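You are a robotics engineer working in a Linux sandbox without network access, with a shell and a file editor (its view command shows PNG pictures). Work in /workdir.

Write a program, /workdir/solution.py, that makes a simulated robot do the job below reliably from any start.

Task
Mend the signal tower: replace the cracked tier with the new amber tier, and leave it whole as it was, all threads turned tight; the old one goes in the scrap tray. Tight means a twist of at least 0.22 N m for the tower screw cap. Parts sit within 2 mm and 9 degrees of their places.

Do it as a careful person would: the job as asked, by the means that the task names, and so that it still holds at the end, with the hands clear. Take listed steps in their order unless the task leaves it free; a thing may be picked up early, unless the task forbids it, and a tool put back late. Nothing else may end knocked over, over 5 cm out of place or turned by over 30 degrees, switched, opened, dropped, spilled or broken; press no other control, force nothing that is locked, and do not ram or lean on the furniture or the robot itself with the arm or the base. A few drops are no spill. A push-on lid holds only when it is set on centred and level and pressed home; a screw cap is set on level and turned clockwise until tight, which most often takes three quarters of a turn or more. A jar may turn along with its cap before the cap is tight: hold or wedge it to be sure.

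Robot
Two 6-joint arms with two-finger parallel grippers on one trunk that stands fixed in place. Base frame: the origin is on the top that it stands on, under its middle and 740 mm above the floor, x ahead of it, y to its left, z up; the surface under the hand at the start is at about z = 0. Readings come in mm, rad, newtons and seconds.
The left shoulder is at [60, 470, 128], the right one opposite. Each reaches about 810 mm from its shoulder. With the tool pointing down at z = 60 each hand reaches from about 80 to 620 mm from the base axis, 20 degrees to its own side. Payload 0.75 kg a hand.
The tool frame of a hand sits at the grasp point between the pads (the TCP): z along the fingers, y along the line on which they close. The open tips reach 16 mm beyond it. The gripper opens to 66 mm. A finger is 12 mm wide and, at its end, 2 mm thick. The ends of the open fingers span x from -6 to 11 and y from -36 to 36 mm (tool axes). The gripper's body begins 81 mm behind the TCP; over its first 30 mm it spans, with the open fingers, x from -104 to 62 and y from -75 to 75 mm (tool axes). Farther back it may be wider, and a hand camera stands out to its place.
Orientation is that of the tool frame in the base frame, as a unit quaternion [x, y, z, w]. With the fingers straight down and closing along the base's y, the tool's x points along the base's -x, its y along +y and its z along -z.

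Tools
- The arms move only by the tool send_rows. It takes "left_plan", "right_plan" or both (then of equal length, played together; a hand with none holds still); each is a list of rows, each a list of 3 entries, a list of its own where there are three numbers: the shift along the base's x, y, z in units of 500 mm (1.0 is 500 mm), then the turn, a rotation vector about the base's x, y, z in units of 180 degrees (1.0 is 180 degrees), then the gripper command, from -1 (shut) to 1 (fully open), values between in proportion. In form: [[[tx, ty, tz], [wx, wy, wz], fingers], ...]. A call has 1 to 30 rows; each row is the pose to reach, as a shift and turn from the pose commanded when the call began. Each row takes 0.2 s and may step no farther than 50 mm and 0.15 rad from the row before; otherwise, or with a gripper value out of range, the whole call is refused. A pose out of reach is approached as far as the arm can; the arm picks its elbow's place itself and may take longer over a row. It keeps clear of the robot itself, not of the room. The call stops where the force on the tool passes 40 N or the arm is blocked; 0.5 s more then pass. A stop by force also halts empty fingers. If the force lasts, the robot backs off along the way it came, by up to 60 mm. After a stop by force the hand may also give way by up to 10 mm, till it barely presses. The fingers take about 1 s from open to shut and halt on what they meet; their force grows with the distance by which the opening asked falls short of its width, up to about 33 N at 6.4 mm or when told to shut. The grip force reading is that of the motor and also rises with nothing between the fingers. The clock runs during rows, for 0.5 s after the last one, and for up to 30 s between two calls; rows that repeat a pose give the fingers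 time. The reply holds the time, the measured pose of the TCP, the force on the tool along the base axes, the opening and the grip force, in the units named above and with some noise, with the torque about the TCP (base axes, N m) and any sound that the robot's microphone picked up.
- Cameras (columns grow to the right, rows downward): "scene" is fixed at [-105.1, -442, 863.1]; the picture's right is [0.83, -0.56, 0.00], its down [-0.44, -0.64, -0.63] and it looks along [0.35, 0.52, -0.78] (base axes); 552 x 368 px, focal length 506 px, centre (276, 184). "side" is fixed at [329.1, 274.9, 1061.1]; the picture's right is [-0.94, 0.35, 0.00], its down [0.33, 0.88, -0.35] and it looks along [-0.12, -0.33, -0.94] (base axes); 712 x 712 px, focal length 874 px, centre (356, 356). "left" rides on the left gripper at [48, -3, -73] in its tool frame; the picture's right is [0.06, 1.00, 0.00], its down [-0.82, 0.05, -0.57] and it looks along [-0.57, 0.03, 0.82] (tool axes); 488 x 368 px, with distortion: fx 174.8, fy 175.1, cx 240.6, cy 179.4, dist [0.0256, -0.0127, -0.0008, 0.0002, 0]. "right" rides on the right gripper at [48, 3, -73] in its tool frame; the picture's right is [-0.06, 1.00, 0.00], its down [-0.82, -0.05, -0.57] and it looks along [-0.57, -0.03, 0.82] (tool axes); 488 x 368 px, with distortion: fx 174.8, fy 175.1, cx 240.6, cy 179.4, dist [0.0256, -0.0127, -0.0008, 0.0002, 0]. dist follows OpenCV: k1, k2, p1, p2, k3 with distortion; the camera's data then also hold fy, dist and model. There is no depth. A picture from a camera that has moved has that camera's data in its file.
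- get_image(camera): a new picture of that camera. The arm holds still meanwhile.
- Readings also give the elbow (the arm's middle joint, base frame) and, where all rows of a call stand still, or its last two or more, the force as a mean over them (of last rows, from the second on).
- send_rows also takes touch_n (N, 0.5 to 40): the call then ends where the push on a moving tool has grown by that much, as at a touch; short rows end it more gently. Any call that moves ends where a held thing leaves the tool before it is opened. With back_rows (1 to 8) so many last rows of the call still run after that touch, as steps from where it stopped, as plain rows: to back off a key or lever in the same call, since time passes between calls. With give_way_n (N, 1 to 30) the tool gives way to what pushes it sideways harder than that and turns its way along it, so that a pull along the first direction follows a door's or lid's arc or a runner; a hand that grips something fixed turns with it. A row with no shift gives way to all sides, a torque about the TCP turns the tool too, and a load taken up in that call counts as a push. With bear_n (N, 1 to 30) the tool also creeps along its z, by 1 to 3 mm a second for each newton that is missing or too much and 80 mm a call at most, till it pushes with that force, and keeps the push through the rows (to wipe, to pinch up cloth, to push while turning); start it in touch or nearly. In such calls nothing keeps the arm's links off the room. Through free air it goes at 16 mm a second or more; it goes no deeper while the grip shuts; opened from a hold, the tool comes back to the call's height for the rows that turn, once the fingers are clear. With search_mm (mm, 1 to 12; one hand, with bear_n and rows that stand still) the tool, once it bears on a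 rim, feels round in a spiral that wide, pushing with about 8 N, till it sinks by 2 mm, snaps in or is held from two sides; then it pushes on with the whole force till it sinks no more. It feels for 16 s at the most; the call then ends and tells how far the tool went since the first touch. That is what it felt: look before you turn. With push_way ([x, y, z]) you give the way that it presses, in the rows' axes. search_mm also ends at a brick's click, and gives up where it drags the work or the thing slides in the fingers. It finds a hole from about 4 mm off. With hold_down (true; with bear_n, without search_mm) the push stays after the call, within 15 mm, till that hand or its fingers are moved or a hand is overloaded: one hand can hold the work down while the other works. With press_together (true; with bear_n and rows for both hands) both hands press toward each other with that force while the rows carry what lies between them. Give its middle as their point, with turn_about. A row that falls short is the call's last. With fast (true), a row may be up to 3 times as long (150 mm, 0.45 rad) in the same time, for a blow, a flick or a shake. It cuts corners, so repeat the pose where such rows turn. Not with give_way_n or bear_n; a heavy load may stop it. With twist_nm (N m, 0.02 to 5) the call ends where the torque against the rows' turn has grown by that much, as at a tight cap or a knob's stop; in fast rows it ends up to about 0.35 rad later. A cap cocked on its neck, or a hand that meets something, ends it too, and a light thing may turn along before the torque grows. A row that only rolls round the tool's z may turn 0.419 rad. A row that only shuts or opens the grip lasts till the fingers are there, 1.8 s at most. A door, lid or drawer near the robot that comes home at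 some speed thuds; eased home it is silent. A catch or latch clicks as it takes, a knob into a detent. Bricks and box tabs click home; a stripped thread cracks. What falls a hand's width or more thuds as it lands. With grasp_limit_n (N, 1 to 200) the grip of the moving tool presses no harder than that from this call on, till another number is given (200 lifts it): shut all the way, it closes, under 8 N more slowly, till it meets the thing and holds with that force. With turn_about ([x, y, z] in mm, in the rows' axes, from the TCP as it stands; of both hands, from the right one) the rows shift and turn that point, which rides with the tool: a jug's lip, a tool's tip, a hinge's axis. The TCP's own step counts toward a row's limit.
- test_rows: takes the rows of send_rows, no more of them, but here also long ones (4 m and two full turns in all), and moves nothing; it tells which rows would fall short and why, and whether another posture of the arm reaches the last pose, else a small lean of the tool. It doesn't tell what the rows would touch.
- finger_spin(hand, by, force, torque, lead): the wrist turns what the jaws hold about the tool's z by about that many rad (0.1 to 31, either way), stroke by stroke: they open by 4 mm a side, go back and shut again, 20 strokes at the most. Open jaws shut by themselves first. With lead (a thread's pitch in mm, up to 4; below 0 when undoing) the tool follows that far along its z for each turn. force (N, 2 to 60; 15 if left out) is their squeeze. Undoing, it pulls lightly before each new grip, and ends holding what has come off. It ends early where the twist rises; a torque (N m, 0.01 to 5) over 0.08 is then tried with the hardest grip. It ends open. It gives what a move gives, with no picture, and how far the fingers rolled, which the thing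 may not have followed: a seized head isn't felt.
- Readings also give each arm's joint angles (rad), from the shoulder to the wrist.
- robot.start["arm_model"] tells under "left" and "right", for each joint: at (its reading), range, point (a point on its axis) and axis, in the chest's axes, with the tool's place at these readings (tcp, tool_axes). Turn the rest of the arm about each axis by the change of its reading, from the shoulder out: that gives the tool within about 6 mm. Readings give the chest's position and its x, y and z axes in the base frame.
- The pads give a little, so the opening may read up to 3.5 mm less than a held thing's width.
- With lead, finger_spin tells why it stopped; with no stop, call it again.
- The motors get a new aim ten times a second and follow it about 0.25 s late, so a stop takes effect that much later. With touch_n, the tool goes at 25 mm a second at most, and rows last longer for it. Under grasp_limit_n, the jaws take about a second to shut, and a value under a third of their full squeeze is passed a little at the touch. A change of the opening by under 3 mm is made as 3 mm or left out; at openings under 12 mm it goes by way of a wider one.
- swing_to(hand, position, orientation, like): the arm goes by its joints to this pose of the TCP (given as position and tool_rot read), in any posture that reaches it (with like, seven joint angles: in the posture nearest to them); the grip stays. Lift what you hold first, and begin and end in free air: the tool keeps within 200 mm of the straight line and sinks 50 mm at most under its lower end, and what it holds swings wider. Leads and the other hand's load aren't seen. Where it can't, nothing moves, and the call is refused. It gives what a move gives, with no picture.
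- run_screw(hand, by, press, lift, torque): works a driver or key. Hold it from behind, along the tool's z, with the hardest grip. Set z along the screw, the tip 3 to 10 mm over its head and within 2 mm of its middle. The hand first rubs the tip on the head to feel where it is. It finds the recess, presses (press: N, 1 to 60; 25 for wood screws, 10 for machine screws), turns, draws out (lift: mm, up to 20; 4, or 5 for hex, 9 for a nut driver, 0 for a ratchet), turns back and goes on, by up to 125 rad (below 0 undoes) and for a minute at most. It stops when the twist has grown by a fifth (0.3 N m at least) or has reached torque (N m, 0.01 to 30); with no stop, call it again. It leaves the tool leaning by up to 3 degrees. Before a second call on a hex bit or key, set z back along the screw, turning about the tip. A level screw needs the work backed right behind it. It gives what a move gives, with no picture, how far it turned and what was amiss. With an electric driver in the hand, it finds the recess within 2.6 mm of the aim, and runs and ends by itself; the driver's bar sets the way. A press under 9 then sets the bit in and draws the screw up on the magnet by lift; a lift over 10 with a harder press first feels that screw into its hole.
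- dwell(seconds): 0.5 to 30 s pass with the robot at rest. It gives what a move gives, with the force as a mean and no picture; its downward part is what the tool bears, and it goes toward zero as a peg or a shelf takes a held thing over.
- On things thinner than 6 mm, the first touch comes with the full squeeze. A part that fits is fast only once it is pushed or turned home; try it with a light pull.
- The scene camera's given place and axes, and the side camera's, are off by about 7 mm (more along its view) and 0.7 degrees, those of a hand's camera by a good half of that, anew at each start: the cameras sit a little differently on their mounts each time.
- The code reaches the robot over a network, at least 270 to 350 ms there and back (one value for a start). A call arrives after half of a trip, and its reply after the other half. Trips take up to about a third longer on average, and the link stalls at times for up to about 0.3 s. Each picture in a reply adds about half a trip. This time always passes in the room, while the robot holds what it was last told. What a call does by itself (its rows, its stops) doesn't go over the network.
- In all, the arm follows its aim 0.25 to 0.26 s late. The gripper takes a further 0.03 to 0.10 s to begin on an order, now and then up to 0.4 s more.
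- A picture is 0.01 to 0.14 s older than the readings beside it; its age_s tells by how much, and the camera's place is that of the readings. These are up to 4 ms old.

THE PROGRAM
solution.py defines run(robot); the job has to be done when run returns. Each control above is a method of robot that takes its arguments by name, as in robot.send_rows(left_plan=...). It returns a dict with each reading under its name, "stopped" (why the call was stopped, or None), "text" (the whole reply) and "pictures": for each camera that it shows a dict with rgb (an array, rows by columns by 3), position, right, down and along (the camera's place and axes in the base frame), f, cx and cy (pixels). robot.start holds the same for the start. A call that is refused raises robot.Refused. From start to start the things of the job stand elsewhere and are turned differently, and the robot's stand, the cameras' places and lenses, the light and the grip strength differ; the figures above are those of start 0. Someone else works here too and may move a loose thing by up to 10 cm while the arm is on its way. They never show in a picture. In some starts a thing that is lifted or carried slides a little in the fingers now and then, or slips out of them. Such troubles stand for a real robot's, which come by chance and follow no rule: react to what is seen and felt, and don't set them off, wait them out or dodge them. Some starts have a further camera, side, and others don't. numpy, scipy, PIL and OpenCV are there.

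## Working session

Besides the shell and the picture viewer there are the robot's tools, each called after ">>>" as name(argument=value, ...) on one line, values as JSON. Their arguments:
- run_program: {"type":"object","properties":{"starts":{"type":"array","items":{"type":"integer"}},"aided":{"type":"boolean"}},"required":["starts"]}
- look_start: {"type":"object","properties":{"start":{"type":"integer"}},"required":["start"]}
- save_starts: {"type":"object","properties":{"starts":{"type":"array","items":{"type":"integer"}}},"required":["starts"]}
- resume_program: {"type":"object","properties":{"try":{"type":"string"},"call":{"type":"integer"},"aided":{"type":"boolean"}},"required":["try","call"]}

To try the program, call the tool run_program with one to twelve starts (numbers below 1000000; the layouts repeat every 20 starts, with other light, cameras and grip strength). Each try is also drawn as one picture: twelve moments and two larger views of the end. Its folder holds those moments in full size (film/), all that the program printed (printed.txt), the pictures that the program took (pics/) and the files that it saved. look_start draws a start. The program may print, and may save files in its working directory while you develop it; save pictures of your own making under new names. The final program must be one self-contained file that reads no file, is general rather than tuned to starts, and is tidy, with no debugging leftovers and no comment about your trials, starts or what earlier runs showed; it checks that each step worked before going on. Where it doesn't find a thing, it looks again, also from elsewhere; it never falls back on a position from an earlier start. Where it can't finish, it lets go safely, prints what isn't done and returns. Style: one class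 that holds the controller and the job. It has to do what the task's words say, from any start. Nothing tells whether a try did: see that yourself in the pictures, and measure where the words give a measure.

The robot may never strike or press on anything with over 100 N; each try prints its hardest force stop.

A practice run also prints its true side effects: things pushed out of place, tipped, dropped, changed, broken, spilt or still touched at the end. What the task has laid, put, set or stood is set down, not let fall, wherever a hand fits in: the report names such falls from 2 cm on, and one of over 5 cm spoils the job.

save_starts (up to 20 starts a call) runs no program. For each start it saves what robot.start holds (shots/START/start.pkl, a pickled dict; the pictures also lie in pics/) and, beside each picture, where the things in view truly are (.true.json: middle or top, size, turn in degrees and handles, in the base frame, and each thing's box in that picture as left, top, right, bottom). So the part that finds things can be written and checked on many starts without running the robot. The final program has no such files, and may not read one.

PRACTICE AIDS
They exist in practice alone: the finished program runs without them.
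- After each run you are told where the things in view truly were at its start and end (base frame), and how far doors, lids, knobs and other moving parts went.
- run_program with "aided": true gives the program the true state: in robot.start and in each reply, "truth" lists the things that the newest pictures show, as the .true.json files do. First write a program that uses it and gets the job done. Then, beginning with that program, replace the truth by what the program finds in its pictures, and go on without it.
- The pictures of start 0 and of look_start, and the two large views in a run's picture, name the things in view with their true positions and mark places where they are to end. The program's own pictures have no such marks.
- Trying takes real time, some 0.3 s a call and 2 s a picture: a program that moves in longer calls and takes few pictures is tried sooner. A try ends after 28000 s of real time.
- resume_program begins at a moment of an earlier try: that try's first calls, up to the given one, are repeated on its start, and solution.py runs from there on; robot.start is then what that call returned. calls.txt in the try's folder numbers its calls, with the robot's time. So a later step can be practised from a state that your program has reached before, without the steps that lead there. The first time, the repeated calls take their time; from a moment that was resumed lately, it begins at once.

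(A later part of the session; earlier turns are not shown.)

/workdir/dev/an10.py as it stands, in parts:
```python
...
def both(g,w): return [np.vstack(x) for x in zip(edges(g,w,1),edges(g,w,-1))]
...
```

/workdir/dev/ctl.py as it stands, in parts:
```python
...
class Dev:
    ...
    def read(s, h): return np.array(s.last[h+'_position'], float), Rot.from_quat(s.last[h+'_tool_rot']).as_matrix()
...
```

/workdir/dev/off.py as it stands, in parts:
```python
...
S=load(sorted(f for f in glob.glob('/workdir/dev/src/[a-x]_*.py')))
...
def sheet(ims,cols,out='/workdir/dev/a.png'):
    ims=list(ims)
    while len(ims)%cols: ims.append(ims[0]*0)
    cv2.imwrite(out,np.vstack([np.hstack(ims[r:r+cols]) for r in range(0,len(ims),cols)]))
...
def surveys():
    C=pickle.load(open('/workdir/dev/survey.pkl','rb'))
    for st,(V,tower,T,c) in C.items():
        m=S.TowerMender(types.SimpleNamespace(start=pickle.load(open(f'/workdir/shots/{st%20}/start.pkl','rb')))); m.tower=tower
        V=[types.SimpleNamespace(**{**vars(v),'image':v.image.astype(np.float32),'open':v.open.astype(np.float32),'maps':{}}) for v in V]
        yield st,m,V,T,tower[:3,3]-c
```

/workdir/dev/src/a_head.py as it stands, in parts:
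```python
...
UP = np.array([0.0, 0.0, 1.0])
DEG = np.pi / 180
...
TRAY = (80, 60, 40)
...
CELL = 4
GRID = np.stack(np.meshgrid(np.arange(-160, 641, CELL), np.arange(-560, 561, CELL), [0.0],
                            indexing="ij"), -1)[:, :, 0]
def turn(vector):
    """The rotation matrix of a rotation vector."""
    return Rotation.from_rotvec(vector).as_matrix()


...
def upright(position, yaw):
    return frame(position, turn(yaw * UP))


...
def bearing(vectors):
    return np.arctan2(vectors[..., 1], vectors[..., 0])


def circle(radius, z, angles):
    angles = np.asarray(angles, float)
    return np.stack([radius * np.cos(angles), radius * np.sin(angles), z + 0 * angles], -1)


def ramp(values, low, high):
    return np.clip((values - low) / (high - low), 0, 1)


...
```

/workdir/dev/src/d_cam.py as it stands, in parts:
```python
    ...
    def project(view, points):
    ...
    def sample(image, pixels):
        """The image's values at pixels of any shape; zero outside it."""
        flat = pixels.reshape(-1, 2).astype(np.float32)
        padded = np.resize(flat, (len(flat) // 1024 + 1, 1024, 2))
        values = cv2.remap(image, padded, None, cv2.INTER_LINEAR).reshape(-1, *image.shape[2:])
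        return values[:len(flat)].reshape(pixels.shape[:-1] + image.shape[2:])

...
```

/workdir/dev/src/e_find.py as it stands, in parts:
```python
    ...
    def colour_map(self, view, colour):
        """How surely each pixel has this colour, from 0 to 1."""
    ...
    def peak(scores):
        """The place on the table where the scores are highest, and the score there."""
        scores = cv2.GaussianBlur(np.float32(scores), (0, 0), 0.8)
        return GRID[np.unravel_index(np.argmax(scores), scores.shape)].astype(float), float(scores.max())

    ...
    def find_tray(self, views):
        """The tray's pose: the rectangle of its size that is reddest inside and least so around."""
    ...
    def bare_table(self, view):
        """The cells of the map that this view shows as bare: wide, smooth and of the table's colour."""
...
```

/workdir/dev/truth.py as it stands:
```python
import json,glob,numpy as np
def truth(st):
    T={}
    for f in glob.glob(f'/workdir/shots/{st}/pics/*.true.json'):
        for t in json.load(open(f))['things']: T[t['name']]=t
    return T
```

```bash
cd /workdir; cat dev/src/e_find.py dev/src/f_plan.py
```

```text
    # ------------------------------------------------------------------ finding things by colour

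    @staticmethod
    def tints(view):
        """For each pixel its redness, yellowness and lightness, as logarithms relative to the table."""
        logs = np.log((view.image + 8) / (TABLE_COLOUR + 8))
        return logs[..., 0] - logs[..., 1], logs[..., 1] - logs[..., 2], logs.mean(-1)

    def colour_map(self, view, colour):
        """How surely each pixel has this colour, from 0 to 1."""
        if colour not in view.maps:
            red, yellow, light = self.tints(view)
            view.maps.update(
                red=ramp(red, 0.25, 0.6) * ramp(red - 2 * yellow, 0.2, 0.5),
                amber=ramp(yellow, 0.2, 0.5) * ramp(red, 0, 0.12),
                green=ramp(-red, 0.2, 0.5) * ramp(yellow, -0.05, 0.1),
                white=ramp(light - 1.5 * (red + yellow), 0.25, 0.5) * ramp(-red - yellow, 0.06, 0.15),
                dark=ramp(-light, 0.45, 0.9) * ramp(-np.abs(red) - np.abs(yellow), -0.6, -0.4))
        return view.maps[colour]

    def match(self, view, pattern, places, yaws=None):
        """How well a pattern fits at each place, turned by yaws or else toward the camera.

        A pattern lists groups of points with the colour that they have, or lack.
        """
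        yaws = bearing(view.pose[:3, 3] - places) if yaws is None else yaws
        along, across = circle(1, 0, yaws)[..., None, :], circle(1, 0, yaws + np.pi / 2)[..., None, :]
        score = 1.0
        for points, colour, present in pattern:
            world = places[..., None, :] + points[:, :1] * along + points[:, 1:2] * across + points[:, 2:] * UP
            share = self.sample(self.colour_map(view, colour) * view.open, self.project(view, world)).mean(-1)
            score = score * (share if present else 1 - share)
        return score

    @staticmethod
    def band(foot):
        """Points on the half of a tier's coloured band that faces along x."""
        return np.vstack([circle(RADIUS, foot + z, np.linspace(-0.8, 0.8, 4)) for z in (18, 32)])

    def part_pattern(self, name):
        if name == "cap":
            return [(circle(17, 15, np.arange(6) * 60 * DEG), "white", True),
                    (circle(36, 0, np.linspace(-1.8, 1.8, 7)), "white", False),
                    (circle(36, 18, np.linspace(1.6, 2 * np.pi - 1.6, 6)), "white", False)]
        return [(self.band(0), COLOUR[name], True),
                (circle(13, 46, np.arange(6) * 60 * DEG), "dark", True),
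                (circle(38, 25, [-1.9, -1.3, 1.3, 1.9]), COLOUR[name], False)]

    def agreed_scores(self, scores):
        """The mean of the two best views, each allowed to be a cell off."""
        kernel = np.ones((3, 3), np.uint8)
        eased = [0.3 * score + 0.7 * cv2.dilate(score, kernel) for score in np.float32(scores)]
        return np.sort(eased, axis=0)[-2:].mean(0)

    @staticmethod
    def peak(scores):
        """The place on the table where the scores are highest, and the score there."""
        scores = cv2.GaussianBlur(np.float32(scores), (0, 0), 0.8)
        return GRID[np.unravel_index(np.argmax(scores), scores.shape)].astype(float), float(scores.max())

    @staticmethod
    def distances(place):
        return np.linalg.norm(GRID[..., :2] - place[:2], axis=-1)

    def find_tower(self, views):
        """The tower's pose, roughly: its place by the stack's colours, its yaw by the plate's edges."""
        pattern = [(self.band(self.seat(name)), COLOUR[name], True) for name in self.stack[:-1]]
        found = [self.peak(self.match(view, pattern, GRID)) for view in views]
        place = max(found, key=lambda item: item[1])[0]
        sure = [(view, spot) for view, (spot, score) in zip(views, found)
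                if score > 0.15 and np.linalg.norm(spot - place) < 90]
        if not sure:
            return None
        yaws, votes = np.arange(60) * 6 * DEG, np.zeros(60)
        shifts = np.mgrid[-10:11:2.5, -10:11:2.5, -8:9:4].reshape(3, -1).T
        for (view, spot), index in itertools.product(sure, range(60)):
            pose = upright(spot, yaws[index])
            edges = self.tower_outline(carry(np.linalg.inv(pose), view.pose[:3, 3]))
            votes[index] += self.edge_scores(view, pose, edges, shifts).max()
        return upright(sure[0][1], yaws[np.argmax(votes)])

    def find_tray(self, views):
        """The tray's pose: the rectangle of its size that is reddest inside and least so around."""
        length, width, height = TRAY
        offsets = np.stack(np.meshgrid(*[np.arange(-30, 31) * CELL] * 2, indexing="ij"), -1)
        best = (None, 0.45)
        for view in views:
            red = self.sample(self.colour_map(view, "red") * view.open, self.project(view, GRID + 0.8 * height * UP))
            for yaw in np.arange(0, 180, 6) * DEG:
                beyond = np.max(np.abs(offsets @ turn(yaw * UP)[:2, :2]) - [length, width], axis=-1)
                inside, around = beyond < 0, (beyond > 0) & (beyond < 16)
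                kernel = inside / inside.sum() - 2 * around / around.sum()
                place, score = self.peak(cv2.filter2D(red, -1, kernel, borderType=cv2.BORDER_CONSTANT))
                if score > best[1]:
                    best = (upright(place, yaw), score)
        return best[0]

    def beyond_tray(self, places):
        """How far places lie outside the tray's walls."""
        return np.max(np.abs(carry(np.linalg.inv(self.tray), places)[..., :2]) - TRAY[:2], axis=-1)

    def bare_table(self, view):
        """The cells of the map that this view shows as bare: wide, smooth and of the table's colour."""
        red, yellow, light = (cv2.GaussianBlur(tint, (0, 0), 1.2) for tint in self.tints(view))
        slope = np.hypot(*np.gradient(light)) + np.hypot(*np.gradient(red + yellow))
        plain = (slope < 0.035) & (np.abs(red) < 0.12) & (np.abs(yellow) < 0.2) & (light > -0.9) & (view.open > 0)
        plain = cv2.morphologyEx(np.uint8(plain), cv2.MORPH_OPEN, np.ones((3, 3), np.uint8))
        labels = cv2.connectedComponents(plain, connectivity=4)[1]
        sizes = np.bincount(labels.ravel())
        warmth = np.bincount(labels.ravel(), (red + yellow).ravel()) / np.maximum(sizes, 1)
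        table = (sizes > 400) & (warmth > np.where(sizes > 6000, -0.08, -0.03))
        bare = np.float32(table[labels] & (plain > 0) & (red + yellow > -0.13))
        return self.sample(bare, self.project(view, GRID)) > 0.5

    # ------------------------------------------------------------------ calibration

    def sight_tower(self, view, doubt):
        """Fit the tower in a view where it may be doubt mm off, and correct that camera by it."""
        middle = self.tower[:3, 3] + 60 * UP
        sight = unit(middle - view.pose[:3, 3])
        sideways = unit(np.cross(sight, UP))
        shifts = np.mgrid[-1:1:49j, -1:1:49j].reshape(2, -1).T @ [sideways, np.cross(sideways, sight)] * doubt
        fit = self.register(view, self.tower_outline, self.tower, [40, 40, 40, 0.07, 0.07, 0.07], shifts,
                            (5, 3, 2, 2) if doubt > 10 else (3, 2, 2))
        if fit.quality < 0.5:
            return False
        if view.camera in HANDS:
            arm = self.arms[view.camera]
            fit.pose, fit.joints, fit.eye = np.linalg.inv(view.pose) @ fit.pose, view.joints, view.pose
            elsewhere = [old for old in arm.sightings if np.abs(old.joints - view.joints).max() > 8 * DEG]
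            arm.sightings = elsewhere + [fit]
            self.calibrate()
            view.pose = self.forward(arm, view.joints + arm.offsets) @ arm.mount
        else:
            view.pose = moved(view.pose, 0, swing(fit.pose[:3, 3] + 60 * fit.pose[:3, 2] - view.pose[:3, 3], sight))
            self.fixed_cameras[view.camera] = view.pose
        return True

    def calibrate(self):
        """Fit the joints' offsets, the cameras' mounts and the tower's place to all sightings.

        Each arm's newest sighting counts most, so that the model is best where the arm now is.
        """
        arms = list(self.arms.values())
        spread = np.r_[[1.5 * DEG] * 6, [0.8] * 3, [0.4 * DEG] * 3]
        weights = {}
        for arm in arms:
            for fit in arm.sightings:
                lever = np.eye(6)
                lever[:3, 3:] = np.cross(np.eye(3), fit.eye[:3, 3] - self.tower[:3, 3])
                slack = np.repeat((0.2, 0.1 * DEG) if fit is arm.sightings[-1] else (1.5, 0.3 * DEG), 3)
                weights[id(fit)] = np.linalg.inv(np.linalg.cholesky(fit.covariance + lever * slack ** 2 @ lever.T))

        def misses(values):
            self.tower = upright((*values[:2], 0), values[2])
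            terms = []
            for arm, errors in zip(arms, values[3:].reshape(2, 12)):
                arm.errors, arm.offsets = errors.copy(), errors[:6].copy()
                if arm.sightings:
                    arm.mount = moved(arm.rough_mount, errors[6:9], errors[9:])
                terms.append(errors / spread)
                for fit in arm.sightings:
                    seen = self.forward(arm, fit.joints + arm.offsets) @ arm.mount @ fit.pose
                    terms.append(weights[id(fit)] @ gap(self.tower, seen))
            return np.concatenate(terms)

        values = np.r_[self.tower[:2, 3], bearing(self.tower[:3, 0]), arms[0].errors, arms[1].errors]
        misses(least_squares(misses, values, x_scale=np.r_[1, 1, DEG, spread, spread], max_nfev=5).x)

    # ------------------------------------------------------------------ surveying the table

    def set_up(self):
        """Find the tower, and calibrate both arms on it."""
        for arm in self.arms.values():
            self.park(arm)
        self.tower = self.find_tower([self.look(camera) for camera in [*self.fixed_cameras, *HANDS]])
        if self.tower is None:
            self.tower = self.find_tower(self.look_around())
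        if self.tower is None:
            raise RuntimeError("the tower is not to be seen")
        for arm in self.arms.values():
            self.park(arm)
            self.sight_tower(self.look(arm.name), 70)
        for arm in self.arms.values():
            for slant, height in ((-40, 300), (40, 270), (0, 290), (-70, 290), (70, 290)):
                if len(arm.sightings) < 3:
                    yaw = bearing(self.tower[:3, 3] - arm.shoulder) + arm.side * slant * DEG
                    self.travel(arm, pointing_down(self.tower[:3, 3] + circle(-100, height, yaw), yaw))
                    self.sight_tower(self.look(arm.name), 25 if arm.sightings else 50)
            if len(arm.sightings) < 2:
                raise RuntimeError(f"the {arm.name} camera cannot make out the tower")

    def look_around(self):
        """Views of the table from further places."""
        views = []
        for arm in self.arms.values():
            for x, y, yaw in ((330, 220, 140), (260, 100, 180), (150, 260, 30), (230, 330, -120)):
                self.travel(arm, pointing_down((x, arm.side * y, 330), -arm.side * yaw * DEG, 8 * DEG))
                views.append(self.look(arm.name))
        return views

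    def survey(self, thorough=False):
        """With the hands aside, look with every camera; map the bare table and find the tray."""
        views = self.look_around() if thorough else []
        for arm in self.arms.values():
            if not arm.parked:
                self.park(arm)
        for camera in HANDS:
            views.append(self.look(camera))
            self.sight_tower(views[-1], 15)
        for camera, pose in self.fixed_cameras.items():
            view = self.look(camera)
            if pose is not None or self.sight_tower(view, 35):
                views.append(view)
        self.bare = np.any([self.bare_table(view) for view in views], axis=0)
        self.views = views
        tray = self.find_tray(views)
        if tray is not None:
            self.tray = tray
        elif self.tray is None and thorough:
            raise RuntimeError("the scrap tray is not to be seen")
        elif self.tray is None:
            self.survey(thorough=True)

    def shows_on_rod(self, name):
        seat = self.seat(name)
        points = circle(12, seat + 8, YAWS[::4]) if name == "cap" else self.band(seat + 2)
        scores = [self.match(view, [(points, COLOUR[name], True)], self.tower[:3, 3]) for view in self.views]
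        return np.sort(scores)[-2:].mean() > 0.4

    def search_table(self, name):
        """The likeliest place of a loose part in the survey's views, and its score."""
        scores = self.agreed_scores([self.match(view, self.part_pattern(name), GRID) for view in self.views])
        bare = np.float32(self.bare)
        scores *= 1 - cv2.blur(bare, (7, 7))
        scores *= self.distances(self.tower[:3, 3]) > 2 * RADIUS
        if name == "cap":
            scores *= ramp(cv2.blur(bare, (33, 33)), 0.15, 0.5) * (self.distances(np.zeros(3)) > 65)
        for other, pose in self.poses.items():
            if other != name and other not in self.stack and COLOUR[other] == COLOUR[name]:
                scores *= self.distances(pose[:3, 3]) > 40
        for place in self.false_leads:
            scores *= 1 - 0.7 * (self.distances(place) < 25)
        if name in self.poses:
            scores *= 1 - 0.4 * ramp(self.distances(self.poses[name][:3, 3]), 20, 250)
        return self.peak(scores)

    def locate(self, name):
        """Tell whether a part is on the tower, in the tray or on the table, and note its pose."""
        for thorough in (False, True):
            if thorough or not self.views:
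                self.survey(thorough)
            below = self.stack[:LEVEL[name]]
            vacant = len(below) == LEVEL[name] and self.stack[len(below):] in ([], [name])
            if vacant and self.shows_on_rod(name):
                self.stack, self.poses[name] = below + [name], self.seat_pose(name)
                return "tower"
            if vacant:
                self.stack = below
            place, score = self.search_table(name)
            if score > 0.2:
                in_tray = self.beyond_tray(place) < -10
                yaw = bearing(self.poses[name][:3, 0]) if name in self.poses else 0
                self.poses[name] = upright(place + in_tray * TRAY_FLOOR * UP, yaw)
                return "tray" if in_tray else "table"
        raise RuntimeError(f"the {name} part is not to be seen")

    def seat_pose(self, name):
        return upright(self.tower[:3, 3] + self.seat(name) * UP, self.key or 0)

    # ------------------------------------------------------------------ planning

    @staticmethod
    def signed_distance(taken):
        outside, inside = (cv2.distanceTransform(np.uint8(cells), cv2.DIST_L2, 5) for cells in (~taken, taken))
        return CELL * np.minimum(outside - inside, 100)

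    def map_room(self, name):
        """For each cell, the distance to the low and to the tall things, leaving out the part to be moved."""
        def without_thin(cells, width):
            disc = cv2.getStructuringElement(cv2.MORPH_ELLIPSE, (width // CELL | 1,) * 2)
            return cv2.morphologyEx(np.uint8(cells), cv2.MORPH_OPEN, disc) > 0

        taken = without_thin(~self.bare, 30) | (self.beyond_tray(GRID) < 0)
        wide = without_thin(~without_thin(~taken, 60), 100)
        tall = without_thin(wide & (self.beyond_tray(GRID) > 30) & (self.distances(self.tower[:3, 3]) > 130)
                            & (self.distances(np.zeros(3)) > 130) & taken, 90)
        taken |= wide & (self.signed_distance(tall) < 100) & (self.signed_distance(wide) < -30)
        own = self.distances(self.poses[name][:3, 3]) < 55
        plate = self.distances(self.tower[:3, 3]) < 75
        return SimpleNamespace(free=self.signed_distance(taken | plate), tall=self.signed_distance(tall & ~own),
                               low=self.signed_distance(taken & ~own & ~plate))

    def clearance(self, room, tools, at_tower):
        """The least distance between the hand, at each tool pose, and what stands around."""
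        points = HAND_POINTS @ np.swapaxes(tools[..., :3, :3], -1, -2) + tools[..., None, :3, 3]
        x, y, z = np.moveaxis(points, -1, 0)
        cells = np.clip(np.round((points - GRID[0, 0])[..., :2] / CELL).astype(int), 0, np.array(GRID.shape[:2]) - 1)
        cells = cells[..., 0], cells[..., 1]
        gaps = [np.maximum(room.low[cells] + 12, z - 50), room.tall[cells] + 12 + np.maximum(z - 46, 0),
                np.maximum(np.hypot(x, y) - 48, z - 100), np.hypot(x + 0.3 * np.maximum(z - 90, 0), y) - 30]
        if not at_tower:
            off_axis = np.hypot(x - self.tower[0, 3], y - self.tower[1, 3])
            gaps += [np.maximum(off_axis - RADIUS, z - self.stack_top()), np.maximum(off_axis - 4, z - ROD_TOP)]
        return np.min(gaps, axis=(0, -1))

    @staticmethod
    def viewpoints(tools):
        """For grasps, the poses above and a little behind them from which the part is measured."""
        poses = tools.copy()
        poses[..., :3, 3] += 58 * UP + 25 * np.cross(UP, unit(tools[..., :3, 1] * [1, 1, 0]))
        return poses

    def effort(self, arm, room, name, tools, at_tower):
        """How awkward it is for an arm to take or leave a part at each tool pose; infinite if impossible."""
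        lifted = tools.copy()
        lifted[..., 2, 3] += ROD_TOP + 6 - self.seat(name) if at_tower else 15
        stretch, heading = self.stretch(arm, lifted), np.abs(self.heading(arm, tools))
        lean = np.arccos(np.clip(-tools[..., 2, 2], -1, 1))
        room_left = np.minimum(*(self.clearance(room, poses, at_tower) for poses in (tools, self.viewpoints(tools))))
        cost = (6 * ramp(stretch, 0.93, 0.99) ** 2 + 100 * np.maximum(stretch - MAX_STRETCH, 0)
                + 12 * ramp(-room_left, -32, -5) ** 2 + ramp(heading, 60 * DEG, MAX_HEADING) ** 2
                + (lean / (26 * DEG)) ** 2)
        possible = ((stretch < (1.02 if name == "cap" and at_tower else MAX_STRETCH)) & (heading < MAX_HEADING)
                    & (room_left > 5) & (lean * np.cos(heading) > -12 * DEG) & (arm.side * tools[..., 1, 3] > -140))
        return np.where(possible, cost, np.inf)

    def spots(self, room):
        """Free places on the table to stand a part on, with what speaks against each."""
        places, free = GRID[::5, ::5].reshape(-1, 3), room.free[::5, ::5].ravel()
        away = np.linalg.norm(places - self.tower[:3, 3], axis=1)
        cost = 4 * ramp(-free, -90, -45) ** 2 + (away / 200) ** 2 + 2 * ramp(-places[:, 0], -100, 0)
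        best = np.argsort(np.where(free > 42, cost, np.inf))[:min(160, np.sum(free > 42))]
        if not len(best):
            raise RuntimeError("there is no free place on the table")
        return places[best], cost[best]

    @staticmethod
    def grasps(name, places, turned=0.0):
        """Tool poses on a part at each place, for all yaws and leans."""
        leans = LEANS[:1] if name == "cap" else LEANS
        tools = np.array([[pointing_down(GRASP_HEIGHT[name] * UP, yaw + turned, lean) for lean in leans] for yaw in YAWS])
        tools = np.tile(tools, np.shape(places)[:-1] + (1, 1, 1, 1))
        tools[..., :3, 3] += np.asarray(places)[..., None, None, :]
        return tools

    def plan(self, name, target):
        """The next leg of a part's way: the arm, its grasp and the part's goal.

        A part that one grasp cannot bring to its target is first stood on the table, turned as suits.
        """
        arms, room, source = list(self.arms.values()), self.map_room(name), self.poses[name]

        def efforts(tools, at_tower):
            return np.array([self.effort(arm, room, name, tools, at_tower) for arm in arms])

        end = moved(self.tray, TRAY_FLOOR * UP) if target == "tray" else self.seat_pose(name)
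        twist = bearing(end[:3, 0]) - bearing(source[:3, 0])
        tools = self.grasps(name, source[:3, 3])
        takes = efforts(tools, name in self.stack)
        leaves = efforts(self.grasps(name, end[:3, 3], twist), target != "tray")
        if name == "cap" or target == "tray":
            chosen, leaves = np.argmin(leaves, 1), np.broadcast_to(leaves.min(1, keepdims=True), leaves.shape)
        else:
            chosen = None
        places, drawbacks = self.spots(room)
        stops = efforts(self.grasps(name, places), False)
        stops = np.stack([np.roll(stops, -steps, 2) for steps in range(len(YAWS))]).transpose(2, 0, 1, 3, 4)
        detours = (stops + takes).min((2, 3, 4)) + (stops + leaves).min((2, 3, 4)) + drawbacks[:, None]
        if target != "table" and (takes + leaves).min() < detours.min() + 5:
            side, yaw, lean = np.unravel_index(np.argmin(takes + leaves), takes.shape)
            goal = end if chosen is None else moved(end, 0, (YAWS[chosen[side, lean]] - YAWS[yaw]) * UP)
        elif np.isfinite(detours.min()):
            spot, steps = np.unravel_index(np.argmin(detours), detours.shape)
            side, yaw, lean = np.unravel_index(np.argmin(stops[spot, steps] + takes), takes.shape)
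            goal, target = upright(places[spot], bearing(source[:3, 0]) + YAWS[steps]), "table"
        else:
            raise RuntimeError(f"no arm can bring the {name} part where it belongs")
        return SimpleNamespace(arm=arms[side], grasp=np.linalg.inv(source) @ tools[yaw, lean], goal=goal, target=target)

    def handy_spot(self, arm):
        """A pose on the table where the arm can stand the part that it holds."""
        room = self.map_room(arm.held)
        places, drawbacks = self.spots(room)
        goals = np.array([[upright(place, yaw) for yaw in YAWS] for place in places])
        costs = self.effort(arm, room, arm.held, goals @ np.linalg.inv(arm.grip), False) + drawbacks[:, None]
        if not np.isfinite(costs.min()):
            raise RuntimeError(f"there is no place in reach for the {arm.held} part")
        return goals[np.unravel_index(np.argmin(costs), costs.shape)]
```

```bash
cd /workdir; cat dev/src/g_job.py dev/src/z_collect.py; cat dev/off.py dev/c4.py
```

```text
    # ------------------------------------------------------------------ taking and leaving parts

    def inspect(self, arm, name, grasp):
        """Measure a standing part from close by, and note its pose."""
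        self.travel_near(arm, self.viewpoints(self.poses[name] @ grasp))
        view = self.look(arm.name)
        if name in self.stack:
            self.sight_tower(view, 10)
            guess, spread = self.seat_pose(name), [1, 1, 5, 0.4 * DEG, 0.4 * DEG, 1e-4]
            shifts = np.arange(-3, 14)[:, None] * UP
        else:
            guess, spread = self.poses[name], [15, 15, 2.5, 0.7 * DEG, 0.7 * DEG, 1e-4]
            shifts = np.mgrid[-18:19:1.5, -18:19:1.5, -4:5:4].reshape(3, -1).T
        fit = self.register(view, self.part_outline(name), guess, spread, shifts)
        key = 0 if name == "cap" else self.key_yaw(view, fit.pose)
        if fit.quality < 0.45 or key is None:
            self.false_leads.append(guess[:3, 3])
            raise RuntimeError(f"the {name} part is not where it was")
        self.poses[name] = upright(fit.pose[:3, 3], bearing(fit.pose[:3, 0]) + key)
        if name in self.stack and self.key is None and name != "cap":
            self.key = bearing(self.poses[name][:3, 0])

    def travel_near(self, arm, goal):
        """Go to a pose, directly where the hand is over the same part already."""
        miss = gap(goal, self.tool(arm))
        if np.linalg.norm(miss[:2]) > 45 or np.linalg.norm(miss[3:]) > 20 * DEG:
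            return self.travel(arm, goal)
        if miss[2] > 10:
            self.move(arm, at_height(self.tool(arm), goal[2, 3]))
        self.move(arm, goal)

    def close_on(self, arm, name, tool):
        self.settle(arm, tool)
        self.grip(arm, -1)
        if not 48 < self.reading(arm, "grip_width") < 57:
            raise RuntimeError(f"the fingers did not close on the {name} part")

    def take(self, arm, name, grasp):
        """Grip a measured part and lift it clear."""
        pose = self.poses[name]
        tool = pose @ grasp
        self.move(arm, moved(tool, (HEIGHT[name] + 30 - GRASP_HEIGHT[name]) * UP))
        self.move(arm, tool, 10)
        self.close_on(arm, name, tool)
        arm.grip = np.linalg.inv(self.tool(arm)) @ pose
        on_rod = name in self.stack
        if on_rod and name == "cap":
            self.unscrew(arm, pose)
        arm.held = name
        if on_rod:
            self.stack.remove(name)
            self.move(arm, self.holding(arm, at_height(self.tool(arm) @ arm.grip, ROD_TOP + 6)), 8, free=False)
        self.rise(arm)

    @staticmethod
    def holding(arm, pose):
        """The tool pose that has the held part at pose."""
        return pose @ np.linalg.inv(arm.grip)

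    def let_go(self, arm, name):
        self.poses[name] = upright((self.tool(arm) @ arm.grip)[:3, 3], bearing((self.tool(arm) @ arm.grip)[:3, 0]))
        arm.held = None
        self.grip(arm, 1)

    def stand(self, arm, goal):
        """Lower the held part till it stands at goal, and let go."""
        self.travel_near(arm, self.holding(arm, moved(goal, 45 * UP)))
        self.look(arm.name)
        self.move(arm, self.holding(arm, moved(goal, 9 * UP)), 10)
        arm.drag = self.push(arm)
        self.feel(arm, self.holding(arm, moved(goal, -8 * UP)))
        self.let_go(arm, arm.held)
        self.rise(arm)

    def put_on_table(self, arm, goal):
        for _ in range(4):
            self.travel(arm, at_height(self.holding(arm, goal), 160))
            view = self.look(arm.name)
            footprint = self.distances(goal[:3, 3]) < RADIUS + 12
            seen = footprint & (self.sample(view.open, self.project(view, GRID)) > 0.99)
            if np.sum(self.bare_table(view) & seen) >= 0.6 * seen.sum():
                break
            self.bare &= ~footprint
            goal = self.handy_spot(arm)
        self.stand(arm, goal)

    def put_in_tray(self, arm, goal):
        for _ in range(4):
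            goal = frame(self.tray[:3, 3] + TRAY_FLOOR * UP, goal[:3, :3])
            self.travel(arm, self.viewpoints(at_height(self.holding(arm, goal), TRAVEL_HEIGHT)))
            tray = self.find_tray([self.look(arm.name)])
            if tray is None:
                self.survey()
                continue
            self.tray = tray
            if np.linalg.norm(tray[:2, 3] - goal[:2, 3]) < 25:
                return self.stand(arm, frame(tray[:3, 3] + TRAY_FLOOR * UP, goal[:3, :3]))
        raise RuntimeError("the scrap tray is not where it was")

    def thread_on_rod(self, arm, goal):
        """Bring the held part's hole over the rod and onto it."""
        def tool_for(foot):
            return self.holding(arm, frame(self.tower[:3, 3] + foot * UP, goal[:3, :3]))

        self.travel(arm, tool_for(ROD_TOP + 26))
        for foot in (ROD_TOP + 26, ROD_TOP + 8):
            self.move(arm, tool_for(foot), 10)
            view = self.look(arm.name)
            self.sight_tower(view, 10)
        if not view.grip_seen:
            raise RuntimeError(f"the {arm.held} part sits badly in the fingers")
        arm.drag = self.push(arm)
        self.settle(arm, tool_for(ROD_TOP + 3))
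        depth = 9 if arm.held == "cap" else 10
        if self.feel(arm, tool_for(ROD_TOP - depth)) > depth - 2.5:
            down = (-self.read_pose(arm)[:3, :3] @ self.tool(arm)[2, :3]).tolist()
            self.send(arm, [arm.command] * 3, bear_n=8, search_mm=5, push_way=down)
            arm.command = self.read_pose(arm)
            if (self.tool(arm) @ arm.grip)[2, 3] > ROD_TOP - 2.5:
                raise RuntimeError(f"the {arm.held} part did not find the rod")

    def put_on_tower(self, arm, goal):
        """Put the held part on the rod and home, and check that it sits."""
        name = arm.held
        self.thread_on_rod(arm, goal)
        if name == "cap":
            self.screw_tight(arm)
        else:
            self.seat_tier(arm, frame(self.seat_pose(name)[:3, 3], goal[:3, :3]))
        self.let_go(arm, name)
        self.stack.append(name)
        self.inspect(arm, name, np.linalg.inv(arm.grip))
        if abs(self.poses[name][2, 3] - self.seat(name)) > 2:
            raise RuntimeError(f"the {name} part does not sit home")

    def seat_tier(self, arm, seat):
        """Slide a tier down the rod; where its key does not drop in, turn it to and fro."""
        if (self.tool(arm) @ arm.grip)[2, 3] > seat[2, 3] + 16:
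            self.move(arm, self.holding(arm, moved(seat, 12 * UP)), 6, free=False)
            arm.drag = min(self.push(arm), arm.drag + 4)
        self.feel(arm, self.holding(arm, moved(seat, -4 * UP)))
        pressing = arm.command
        axis = pressing[:3, :3] @ self.tool(arm)[2, :3]
        for angle in (4, -4, 8, -8, 13, -13):
            if (self.tool(arm) @ arm.grip)[2, 3] < seat[2, 3] + 2.5:
                return
            self.play(arm, [moved(pressing, -2 * axis, angle * DEG * axis)], 3)

    # ------------------------------------------------------------------ the cap's thread

    def regrip_cap(self, arm, heading, foot):
        """Open, roll to a heading and grip the cap anew, in its middle."""
        self.grip(arm, 1)
        self.roll(arm, heading - self.heading(arm, self.tool(arm)))
        cap = upright(self.tower[:3, 3] + foot * UP, 0)
        yaw = bearing(self.tool(arm)[:3, 1]) - np.pi / 2
        self.close_on(arm, "cap", pointing_down(cap[:3, 3] + GRASP_HEIGHT["cap"] * UP, yaw))
        arm.grip = np.linalg.inv(self.tool(arm)) @ cap

    def unscrew(self, arm, pose):
        """Turn the cap anticlockwise, stroke by stroke, till a light pull lifts it."""
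        foot = pose[2, 3]
        for _ in range(9):
            angle = MAX_HEADING - self.heading(arm, self.tool(arm))
            gain = THREAD_PITCH * angle / (2 * np.pi)
            self.roll(arm, angle, -gain)
            foot = min(foot + gain, self.seat("cap") + 3)
            if self.feel(arm, moved(self.tool(arm), 8 * UP)) < 4:
                return
            self.regrip_cap(arm, -MAX_HEADING, foot)
        raise RuntimeError("the cap does not come off")

    def twist(self, arm):
        """The torque that resists a clockwise turn."""
        return self.reading(arm, "wrist_torque")[2]

    def screw_tight(self, arm):
        """Turn the cap clockwise till it is snug, then on in small steps till it is tight."""
        arm.held, foot, running = None, self.seat("cap") + 3, []
        angle = min(120 * DEG, self.heading(arm, self.tool(arm)) + MAX_HEADING)
        for _ in range(9):
            stopped = self.roll(arm, -angle, THREAD_PITCH * angle / (2 * np.pi), twist_nm=0.15)
            if stopped:
                break
            running.append(self.twist(arm))
            foot = max(foot - THREAD_PITCH * angle / (2 * np.pi), self.seat("cap"))
            self.regrip_cap(arm, MAX_HEADING, foot)
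            angle = 2 * MAX_HEADING
        else:
            raise RuntimeError("the cap does not take the thread")
        self.regrip_cap(arm, 60 * DEG, self.seat("cap"))
        friction = np.clip(min(running, default=0.07), 0.03, 0.15)
        for _ in range(30):
            self.roll(arm, -3 * DEG)
            if self.twist(arm) - friction > TIGHT:
                return
        raise RuntimeError("the cap does not get tight")

    # ------------------------------------------------------------------ the job

    def carry_once(self, name, target):
        """Take a part and make one leg of its way. Tells where it was left."""
        for _ in range(3):
            plan, before = self.plan(name, target), self.poses[name]
            self.inspect(plan.arm, name, plan.grasp)
            change = gap(self.poses[name], before)
            if np.linalg.norm(change[:3]) < 12 and abs(change[5]) < 8 * DEG:
                break
        else:
            raise RuntimeError(f"the {name} part keeps moving")
        self.take(plan.arm, name, plan.grasp)
        put = {"table": self.put_on_table, "tray": self.put_in_tray, "tower": self.put_on_tower}[plan.target]
        put(plan.arm, plan.goal)
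        return plan.target

    def bring(self, name, target):
        """Bring a part to the table, the tray or the tower, trying again after each mishap."""
        trouble, self.false_leads = None, []
        for _ in range(8):
            try:
                if self.locate(name) == target and target != "tower":
                    return
                if self.carry_once(name, target) == "tower":
                    return
            except (RuntimeError, self.robot.Refused) as error:
                trouble = error
                print(f"Trying again: {error}.")
                self.free_hands()
        raise RuntimeError(trouble or f"the {name} part does not get to the {target}")

    def free_hands(self):
        """Stand down whatever is held, open the hands and lift them."""
        self.views = []
        for arm in self.arms.values():
            for action in (self.unload, self.withdraw):
                try:
                    action(arm)
                except (RuntimeError, self.robot.Refused) as error:
                    print(f"While freeing the {arm.name} hand: {error}.")

    def unload(self, arm):
        if arm.held:
            self.put_on_table(arm, self.handy_spot(arm))

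    def withdraw(self, arm):
        if not arm.parked:
            arm.held = None
            self.grip(arm, 1)
            self.park(arm)

    def mend(self):
        steps = [("cap", "table", "unscrew the cap"), ("red", "table", "lift off the red tier"),
                 ("cracked", "tray", "lay the cracked tier in the scrap tray"),
                 ("amber", "tower", "fit the new amber tier"), ("red", "tower", "put the red tier back"),
                 ("cap", "tower", "screw the cap on tight")]
        try:
            self.set_up()
            self.locate("amber")
            while steps:
                self.bring(*steps[0][:2])
                steps.pop(0)
        except (RuntimeError, self.robot.Refused) as error:
            print(f"Stopped: {error}. Not done: {'; '.join(step[2] for step in steps)}.")
        self.free_hands()
        if not steps:
            print("The tower is mended, its cap is tight and the cracked tier is in the scrap tray.")


def run(robot):
    TowerMender(robot).mend()

def run(robot):
    import pickle
    m = TowerMender(robot); out = {'start': robot.start, 'pics': []}
    for arm in m.arms.values():
        m.anchor(arm, pointing_down((230, arm.side * 340, 330), -arm.side * np.pi / 2, 15 * DEG))
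    def pic(c):
        r = robot.get_image(camera=c); out['pics'].append((c, dict(m.state), r['pictures'][c], r.get('truth')))
    for c in robot.start['pictures']: pic(c)
    T = {t['name']: t for p in out['pics'] for t in p[3]}
    c = np.array(T['red tier']['centre']) * [1, 1, 0]
    for arm in m.arms.values():
        az = bearing(c - arm.shoulder); home = arm.command
        for dyaw, z in ((-40, 300), (40, 275)):
            yaw = az + arm.side * dyaw * DEG
            m.move(arm, pointing_down(c + circle(-100, z, yaw), yaw)); pic(arm.name)
        m.move(arm, home)
    pickle.dump(out, open('log.pkl', 'wb'))
import pickle,sys,glob,types,cv2,numpy as np,importlib
sys.path.insert(0,'/workdir'); sys.path.insert(0,'/workdir/dev')
np.set_printoptions(precision=2,suppress=True,linewidth=200)
from truth import truth
def load(parts):
    m=types.ModuleType('sol'); exec(compile(''.join(open(f).read() for f in parts),'sol','exec'),m.__dict__); return m
S=load(sorted(f for f in glob.glob('/workdir/dev/src/[a-x]_*.py')))
def collected(st):
    o=pickle.load(open(sorted(glob.glob(f'/workdir/runs/0[12]*_start{st}/log.pkl'))[0],'rb'))
    T=truth(st%20)
    for p in o['pics']:
        for t in p[3]: T[t['name']]=t
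    return o,T
def u8(im): return np.clip(im[...,::-1],0,255).astype(np.uint8)
def sheet(ims,cols,out='/workdir/dev/a.png'):
    ims=list(ims)
    while len(ims)%cols: ims.append(ims[0]*0)
    cv2.imwrite(out,np.vstack([np.hstack(ims[r:r+cols]) for r in range(0,len(ims),cols)]))
def drawfit(m,v,pose,outline,size=300,txt=''):
    e=outline(S.carry(np.linalg.inv(pose),v.pose[:3,3])); u=m.project(v,S.carry(pose,e[:,:3]))
    c=(u.min(0)+u.max(0))/2; h=max(np.ptp(u,axis=0))/2+8; k=size/(2*h)
    A=np.array([[k,0,-k*(c[0]-h)],[0,k,-k*(c[1]-h)]]); im=cv2.warpAffine(u8(255*(v.image/255)**.75),A,(size,size),flags=cv2.INTER_CUBIC)
    op=m.sample(v.open,u)
    for p,o in zip(u,op): cv2.circle(im,tuple(((A@np.r_[p,1])*8).astype(int).tolist()),8,(255,255,0) if o>.99 else (255,0,255),-1,cv2.LINE_AA,3)
    cv2.putText(im,txt,(3,size-6),0,.45,(0,255,255),1,cv2.LINE_AA)
    return im
def surveys():
    C=pickle.load(open('/workdir/dev/survey.pkl','rb'))
    for st,(V,tower,T,c) in C.items():
        m=S.TowerMender(types.SimpleNamespace(start=pickle.load(open(f'/workdir/shots/{st%20}/start.pkl','rb')))); m.tower=tower
        V=[types.SimpleNamespace(**{**vars(v),'image':v.image.astype(np.float32),'open':v.open.astype(np.float32),'maps':{}}) for v in V]
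        yield st,m,V,T,tower[:3,3]-c
from off import *
import time
ims=[]; noside=len(sys.argv)>1
for st in range(100,120):
    t0=time.time()
    o,T=collected(st); m=S.TowerMender(types.SimpleNamespace(start=o['start']))
    c=np.array(T['red tier']['centre'])*[1,1,0]
    pics=[p for p in o['pics'] if not(noside and p[0]=='side')]; n=len(pics)-4
    def look(p): m.state=p[1]; return m.look(p[0],p[2])
    V=[look(p) for p in pics[:n]]; V.sort(key=lambda v:v.camera in S.HANDS)
    m.tower=m.find_tower(V); e0=np.degrees(S.wrap(S.bearing(m.tower[:3,0])-np.pi))
    ok=[m.sight_tower(v,70) for v in V if v.camera in S.HANDS]
    ok+=[m.sight_tower(look(p),25) for p in pics[n:]]
    V=[look(p) for p in pics[:n]]; ok+=[m.sight_tower(v,30) for v in V]
    m.bare=np.any([m.bare_table(v) for v in V],0); m.views=V; m.tray=m.find_tray(V); off=m.tower[:3,3]-c
    txt=f"{st} y{e0:.0f} {'' if all(ok) else ok} tray {(m.tray[:3,3]-T['scrap tray']['centre']-off)[:2].round()} {np.degrees(S.bearing(m.tray[:3,0])):.0f} rod {[int(m.shows_on_rod(k)) for k in ('cap','red','cracked')]} {m.locate('amber')} "
    m.key=np.pi; m.poses['amber']=S.upright(m.poses['amber'][:3,3],np.radians(T['amber tier']['yaw']-90))
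    def show(name,target):
        global txt
        try: p=m.plan(name,target)
        except RuntimeError as e: txt+=f' | {name} FAIL'; return
        t=m.poses[name]@p.grasp; g=p.goal@p.grasp
        txt+=f" | {name[:3]} {p.arm.name[0]} h{np.degrees(m.heading(p.arm,t)):.0f}>{np.degrees(m.heading(p.arm,g)):.0f} l{np.degrees(np.arccos(-t[2,2])):.0f}"+(f" {p.goal[:2,3].astype(int).tolist()}" if p.target=='table' else '')
        if name in m.stack: m.stack.remove(name)
        else: m.bare|=m.distances(m.poses[name][:3,3])<45
        m.poses[name]=p.goal
        if p.target=='table': m.bare&=m.distances(p.goal[:3,3])>38
        if p.target!=target: show(name,target)
        elif target=='tower': m.stack.append(name)
    for name,target in (('cap','table'),('red','table'),('cracked','tray'),('amber','tower'),('red','tower'),('cap','tower')):
        if name in m.stack: m.poses[name]=m.seat_pose(name)
        if name=='amber':
            r=m.map_room(name); im=np.dstack([(r.low>0)*200,(r.free>0)*200,(r.tall>0)*(r.low>0)*200+(r.tall<=0)*255]).astype(np.uint8)[::-1,::-1]; ims.append(im)
        show(name,target)
    print(txt,'%.0fs'%(time.time()-t0))
sheet(ims,5)
```

View /workdir/start0/pics/000_side.png

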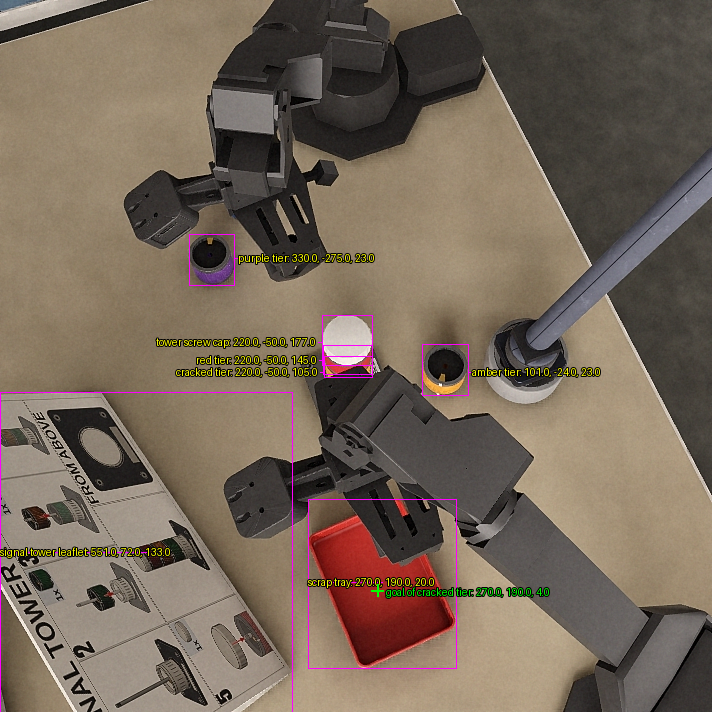

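View /workdir/start0/pics/000_scene.png

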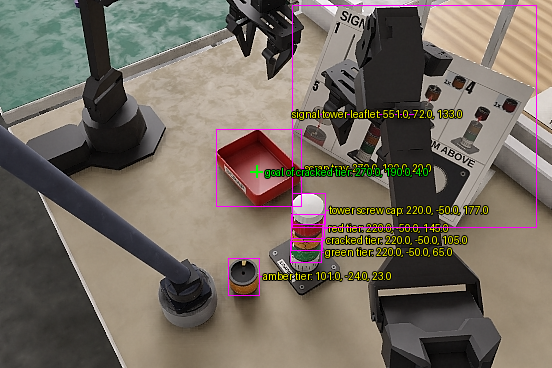

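```bash
cd /workdir; cat dev/c6.py; cat dev/c5.py; cat dev/truth.py; cat dev/mk.sh dev/show.sh dev/res.sh
```

```text
from off import *
ims=[]
for st,m,V,T,off in surveys():
    if st>105: break
    c=np.array(T['scrap tray']['centre'])*[1,1,0]+off
    G=c+np.stack(np.meshgrid(np.arange(-140,140,2.),np.arange(-140,140,2.),[32.],indexing='ij'),-1)[:,:,0]
    for v in V:
        u=m.project(v,G); a=u8(m.sample(v.image,u)); b=u8(np.dstack([m.sample(m.colour_map(v,'red')*v.open,u)*255]*3))
        for im in (a,b): cv2.rectangle(im,(30,40),(110,100),(255,255,0)); ims.append(im)
sheet(ims,8)
from off import *
import os
# cache calibrated survey views
C={}
for st in range(100,120):
    o,T=collected(st); m=S.TowerMender(types.SimpleNamespace(start=o['start']))
    c=np.array(T['red tier']['centre'])*[1,1,0]; m.tower=S.upright(c,np.pi); pics=o['pics']
    def look(p): m.state=p[1]; return m.look(p[0],p[2])
    V=[look(p) for p in pics[:4]]
    [m.sight_tower(v,70) for v in V if v.camera in S.HANDS]; [m.sight_tower(look(p),25) for p in pics[4:]]
    V=[look(p) for p in pics[:4]]; [m.sight_tower(v,30) for v in V]
    for v in V: v.image=v.image.astype(np.float16); v.open=v.open.astype(np.uint8); v.maps={}
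    C[st]=(V,m.tower,T,c)
pickle.dump(C,open('/workdir/dev/survey.pkl','wb'))
import json,glob,numpy as np
def truth(st):
    T={}
    for f in glob.glob(f'/workdir/shots/{st}/pics/*.true.json'):
        for t in json.load(open(f))['things']: T[t['name']]=t
    return T
cat dev/kin.py dev/model0.py dev/ctl.py dev/$1.py > solution.py
cat runs/$1/out.txt | grep -v -E '^ +(lag|want)' | sed -E -e "s/'red tier'/red/; s/'tower screw cap'/cap/; s/'cracked tier'/crk/; s/'amber tier'/amb/; s/'green tier'/grn/; s/\.0([],])/\1/g; s/'stops so far[^']*'//; s/; the commanded pose is now the measured one/ CMD=M/; s/\(the readings are from after the stop\)//; s/\[\]//" | paste -sd' ' | sed -E 's/ ([0-9]+ (raw|grip|settle|move|bear|dwell|search|swing|twist)|[A-Z]{4,})/\n\1/g; s/  +/ /g' | awk '{ if ($2=="settle") {last=$0; n++} else { if (n) print last " (n=" n ")"; n=0; print } }'
# res.sh script run call : build a resume script with the commanded pose of that call
python3 - "$@" <<'P'
import pickle,sys,numpy as np
e,run,call=sys.argv[1:4]; h=sys.argv[4] if len(sys.argv)>4 else 'right'
log=pickle.load(open(f'runs/{run}/log.pkl','rb'))
p,R=log[int(call)-1-int(sys.argv[5] if len(sys.argv)>5 else 0)][1]['cmd'][h]
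open('solution.py','w').write(''.join(open(f'dev/{n}.py').read()+'\n' for n in ('kin','model0','ctl'))+f'CMD=(np.array({p.tolist()}),np.array({R.tolist()}))\n'+open(f'dev/{e}.py').read())
P
```

```bash
cd /workdir; python3 - <<'E'
import re
p='dev/src/e_find.py'; s=open(p).read()
a=s.index('    def find_tray'); b=s.index('    def beyond_tray')
s=s[:a]+'''    def find_tray(self, views):
        """The tray's pose: the rectangle of its size that is reddest inside and least so around."""
        offsets = np.stack(np.meshgrid(*[np.arange(-34, 35) * CELL] * 2, indexing="ij"), -1)
        best = (None, 0.45)
        for view in views:
            red = self.sample(self.colour_map(view, "red") * view.open, self.project(view, GRID + TRAY[2] / 2 * UP))
            for yaw in np.arange(0, 180, 6) * DEG:
                beyond = np.max(np.abs(offsets @ turn(yaw * UP)[:2, :2]) - TRAY[:2], axis=-1)
                inside, around = ramp(-beyond, -6, 6), ramp(beyond, 6, 18) * (beyond < 34)
                kernel = inside / inside.sum() - around / around.sum()
                place, score = self.peak(cv2.filter2D(red, -1, kernel, borderType=cv2.BORDER_CONSTANT))
                if score > best[1]:
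                    best = (upright(place, yaw), score)
        self.dbg=best[1]
        return best[0]

'''+s[b:]
open(p,'w').write(s)
E
cat > dev/c7.py <<'E'
from off import *
for st,m,V,T,off in surveys():
    c=np.array(T['scrap tray']['centre'])+off; txt=f"{st} {T['scrap tray']['yaw']}"
    for v in V:
        t=m.find_tray([v]); txt+=f" {v.camera[:3]} "+('-' if t is None else f"{(t[:3,3]-c)[:2].round().astype(int).tolist()} {np.degrees(S.bearing(t[:3,0])):.0f} {m.dbg:.2f}")
    print(txt)
E
python3 dev/c7.py
```

```text
100 -87.0 sce [9, 7] 90 0.67 rig [-11, -53] 12 0.47 lef [-3, -1] 96 0.95 sid [1, -5] 96 0.76
101 -87.0 sce [6, 2] 90 0.92 rig [10, 30] 84 0.47 lef [-2, -6] 96 0.93 sid [2, 14] 96 0.79
102 -87.0 sce [9, 6] 96 0.63 rig [9, 22] 90 0.56 lef [-3, -2] 96 0.95 sid [5, 2] 90 0.95
103 -87.0 sce [9, 2] 90 0.92 rig [-3, 34] 90 0.68 lef [-3, -6] 96 0.95 sid [5, -2] 96 0.95
104 -87.0 sce - rig - lef [1, 0] 90 0.81 sid [9, 4] 90 0.96
105 -87.0 sce [7, 4] 96 0.63 rig [11, -24] 90 0.57 lef [7, -4] 96 0.97 sid [-17, -28] 114 0.51
106 -87.0 sce [-3, -2] 96 0.84 rig - lef [1, -6] 96 0.95 sid [1, 2] 96 0.95
107 -87.0 sce [5, -27] 168 0.74 rig [-7, -15] 150 0.68 lef [1, -19] 96 0.81 sid [5, 1] 96 0.96
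108 -87.0 sce [7, 9] 90 0.61 rig [-21, -43] 6 0.68 lef [-1, -3] 96 0.97 sid [7, 1] 90 0.96
109 -87.0 sce [-6, 3] 96 0.95 rig [14, -49] 24 0.54 lef [6, -1] 96 0.97 sid [74, 143] 54 0.52
110 -87.0 sce [6, 50] 168 0.58 rig [6, 30] 102 0.61 lef [-2, -6] 96 0.95 sid [2, 2] 96 0.95
111 -87.0 sce [8, -2] 90 0.67 rig [12, 30] 90 0.59 lef [0, -6] 96 0.95 sid [4, 2] 96 0.95
112 -87.0 sce [4, -1] 90 0.75 rig [4, -49] 18 0.45 lef [0, -5] 96 0.95 sid [4, -1] 96 0.95
113 -87.0 sce [7, 8] 96 0.93 rig [11, 60] 162 0.49 lef [3, -4] 96 0.93 sid [3, -4] 96 0.96
114 -87.0 sce [7, 52] 168 0.62 rig [11, -24] 90 0.60 lef [7, -4] 96 0.97 sid [3, 0] 96 0.96
115 -87.0 sce [6, 30] 168 0.76 rig [6, -42] 24 0.55 lef [2, -2] 96 0.96 sid [2, 2] 96 0.96
116 -87.0 sce [2, 3] 96 0.84 rig [-6, -49] 12 0.57 lef [6, -5] 90 0.95 sid [6, -1] 96 0.97
117 -87.0 sce [27, 41] 150 0.57 rig [-25, -35] 0 0.62 lef [-5, -3] 96 0.97 sid [3, 1] 96 0.96
118 -87.0 sce [14, 43] 162 0.64 rig [-10, -53] 12 0.54 lef [-2, -1] 96 0.96 sid [2, 3] 96 0.96
119 -87.0 sce [5, -2] 96 0.95 rig [-3, 62] 90 0.64 lef [-7, -2] 96 0.93 sid [5, 2] 96 0.96
```

```bash
cd /workdir; python3 - <<'E'
p='dev/src/e_find.py'; s=open(p).read()
a=s.index('    def find_tray'); b=s.index('    def beyond_tray')
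s=s[:a]+'''    def find_tray(self, views):
        """The tray's pose: the rectangle of its size that is reddest inside and least so around."""
        offsets = np.stack(np.meshgrid(*[np.arange(-34, 35) * CELL] * 2, indexing="ij"), -1)
        best = (None, 0.7)
        for view in views:
            layers = np.dstack([self.colour_map(view, "red") * view.open, view.open])
            layers = self.sample(layers, self.project(view, GRID + TRAY[2] / 2 * UP))
            for yaw in np.arange(0, 180, 6) * DEG:
                beyond = np.max(np.abs(offsets @ turn(yaw * UP)[:2, :2]) - TRAY[:2], axis=-1)
                sums = [cv2.filter2D(layers, -1, zone / zone.sum(), borderType=cv2.BORDER_CONSTANT)
                        for zone in (ramp(-beyond, -6, 6), ramp(beyond, 6, 18) * (beyond < 34))]
                inside, around = (both[..., 0] / np.maximum(both[..., 1], 0.6) for both in sums)
                place, score = self.peak(inside - around)
                if score > best[1]:
                    best = (upright(place, yaw), score)
        return best[0]

'''+s[b:]
open(p,'w').write(s)
E
cat > dev/c8.py <<'E'
from off import *
ims=[]
for st,m,V,T,off in surveys():
    V=[v for v in V if v.camera!='side']
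    b=np.any([m.bare_table(v) for v in V],0)
    im=np.dstack([b*200]*3).astype(np.uint8)
    for k,t in T.items():
        p=((np.array(t['centre'])+off-S.GRID[0,0])/4).astype(int); cv2.circle(im,(int(p[1]),int(p[0])),2,(0,0,255),-1)
    ims.append(im[::-1,::-1].copy())
sheet(ims,5)
E
python3 dev/c8.py
```

```text
Traceback (most recent call last):
  File "/workdir/dev/c8.py", line 8, in <module>
    p=((np.array(t['centre'])+off-S.GRID[0,0])/4).astype(int); cv2.circle(im,(int(p[1]),int(p[0])),2,(0,0,255),-1)
                 ~^^^^^^^^^^
KeyError: 'centre'
```

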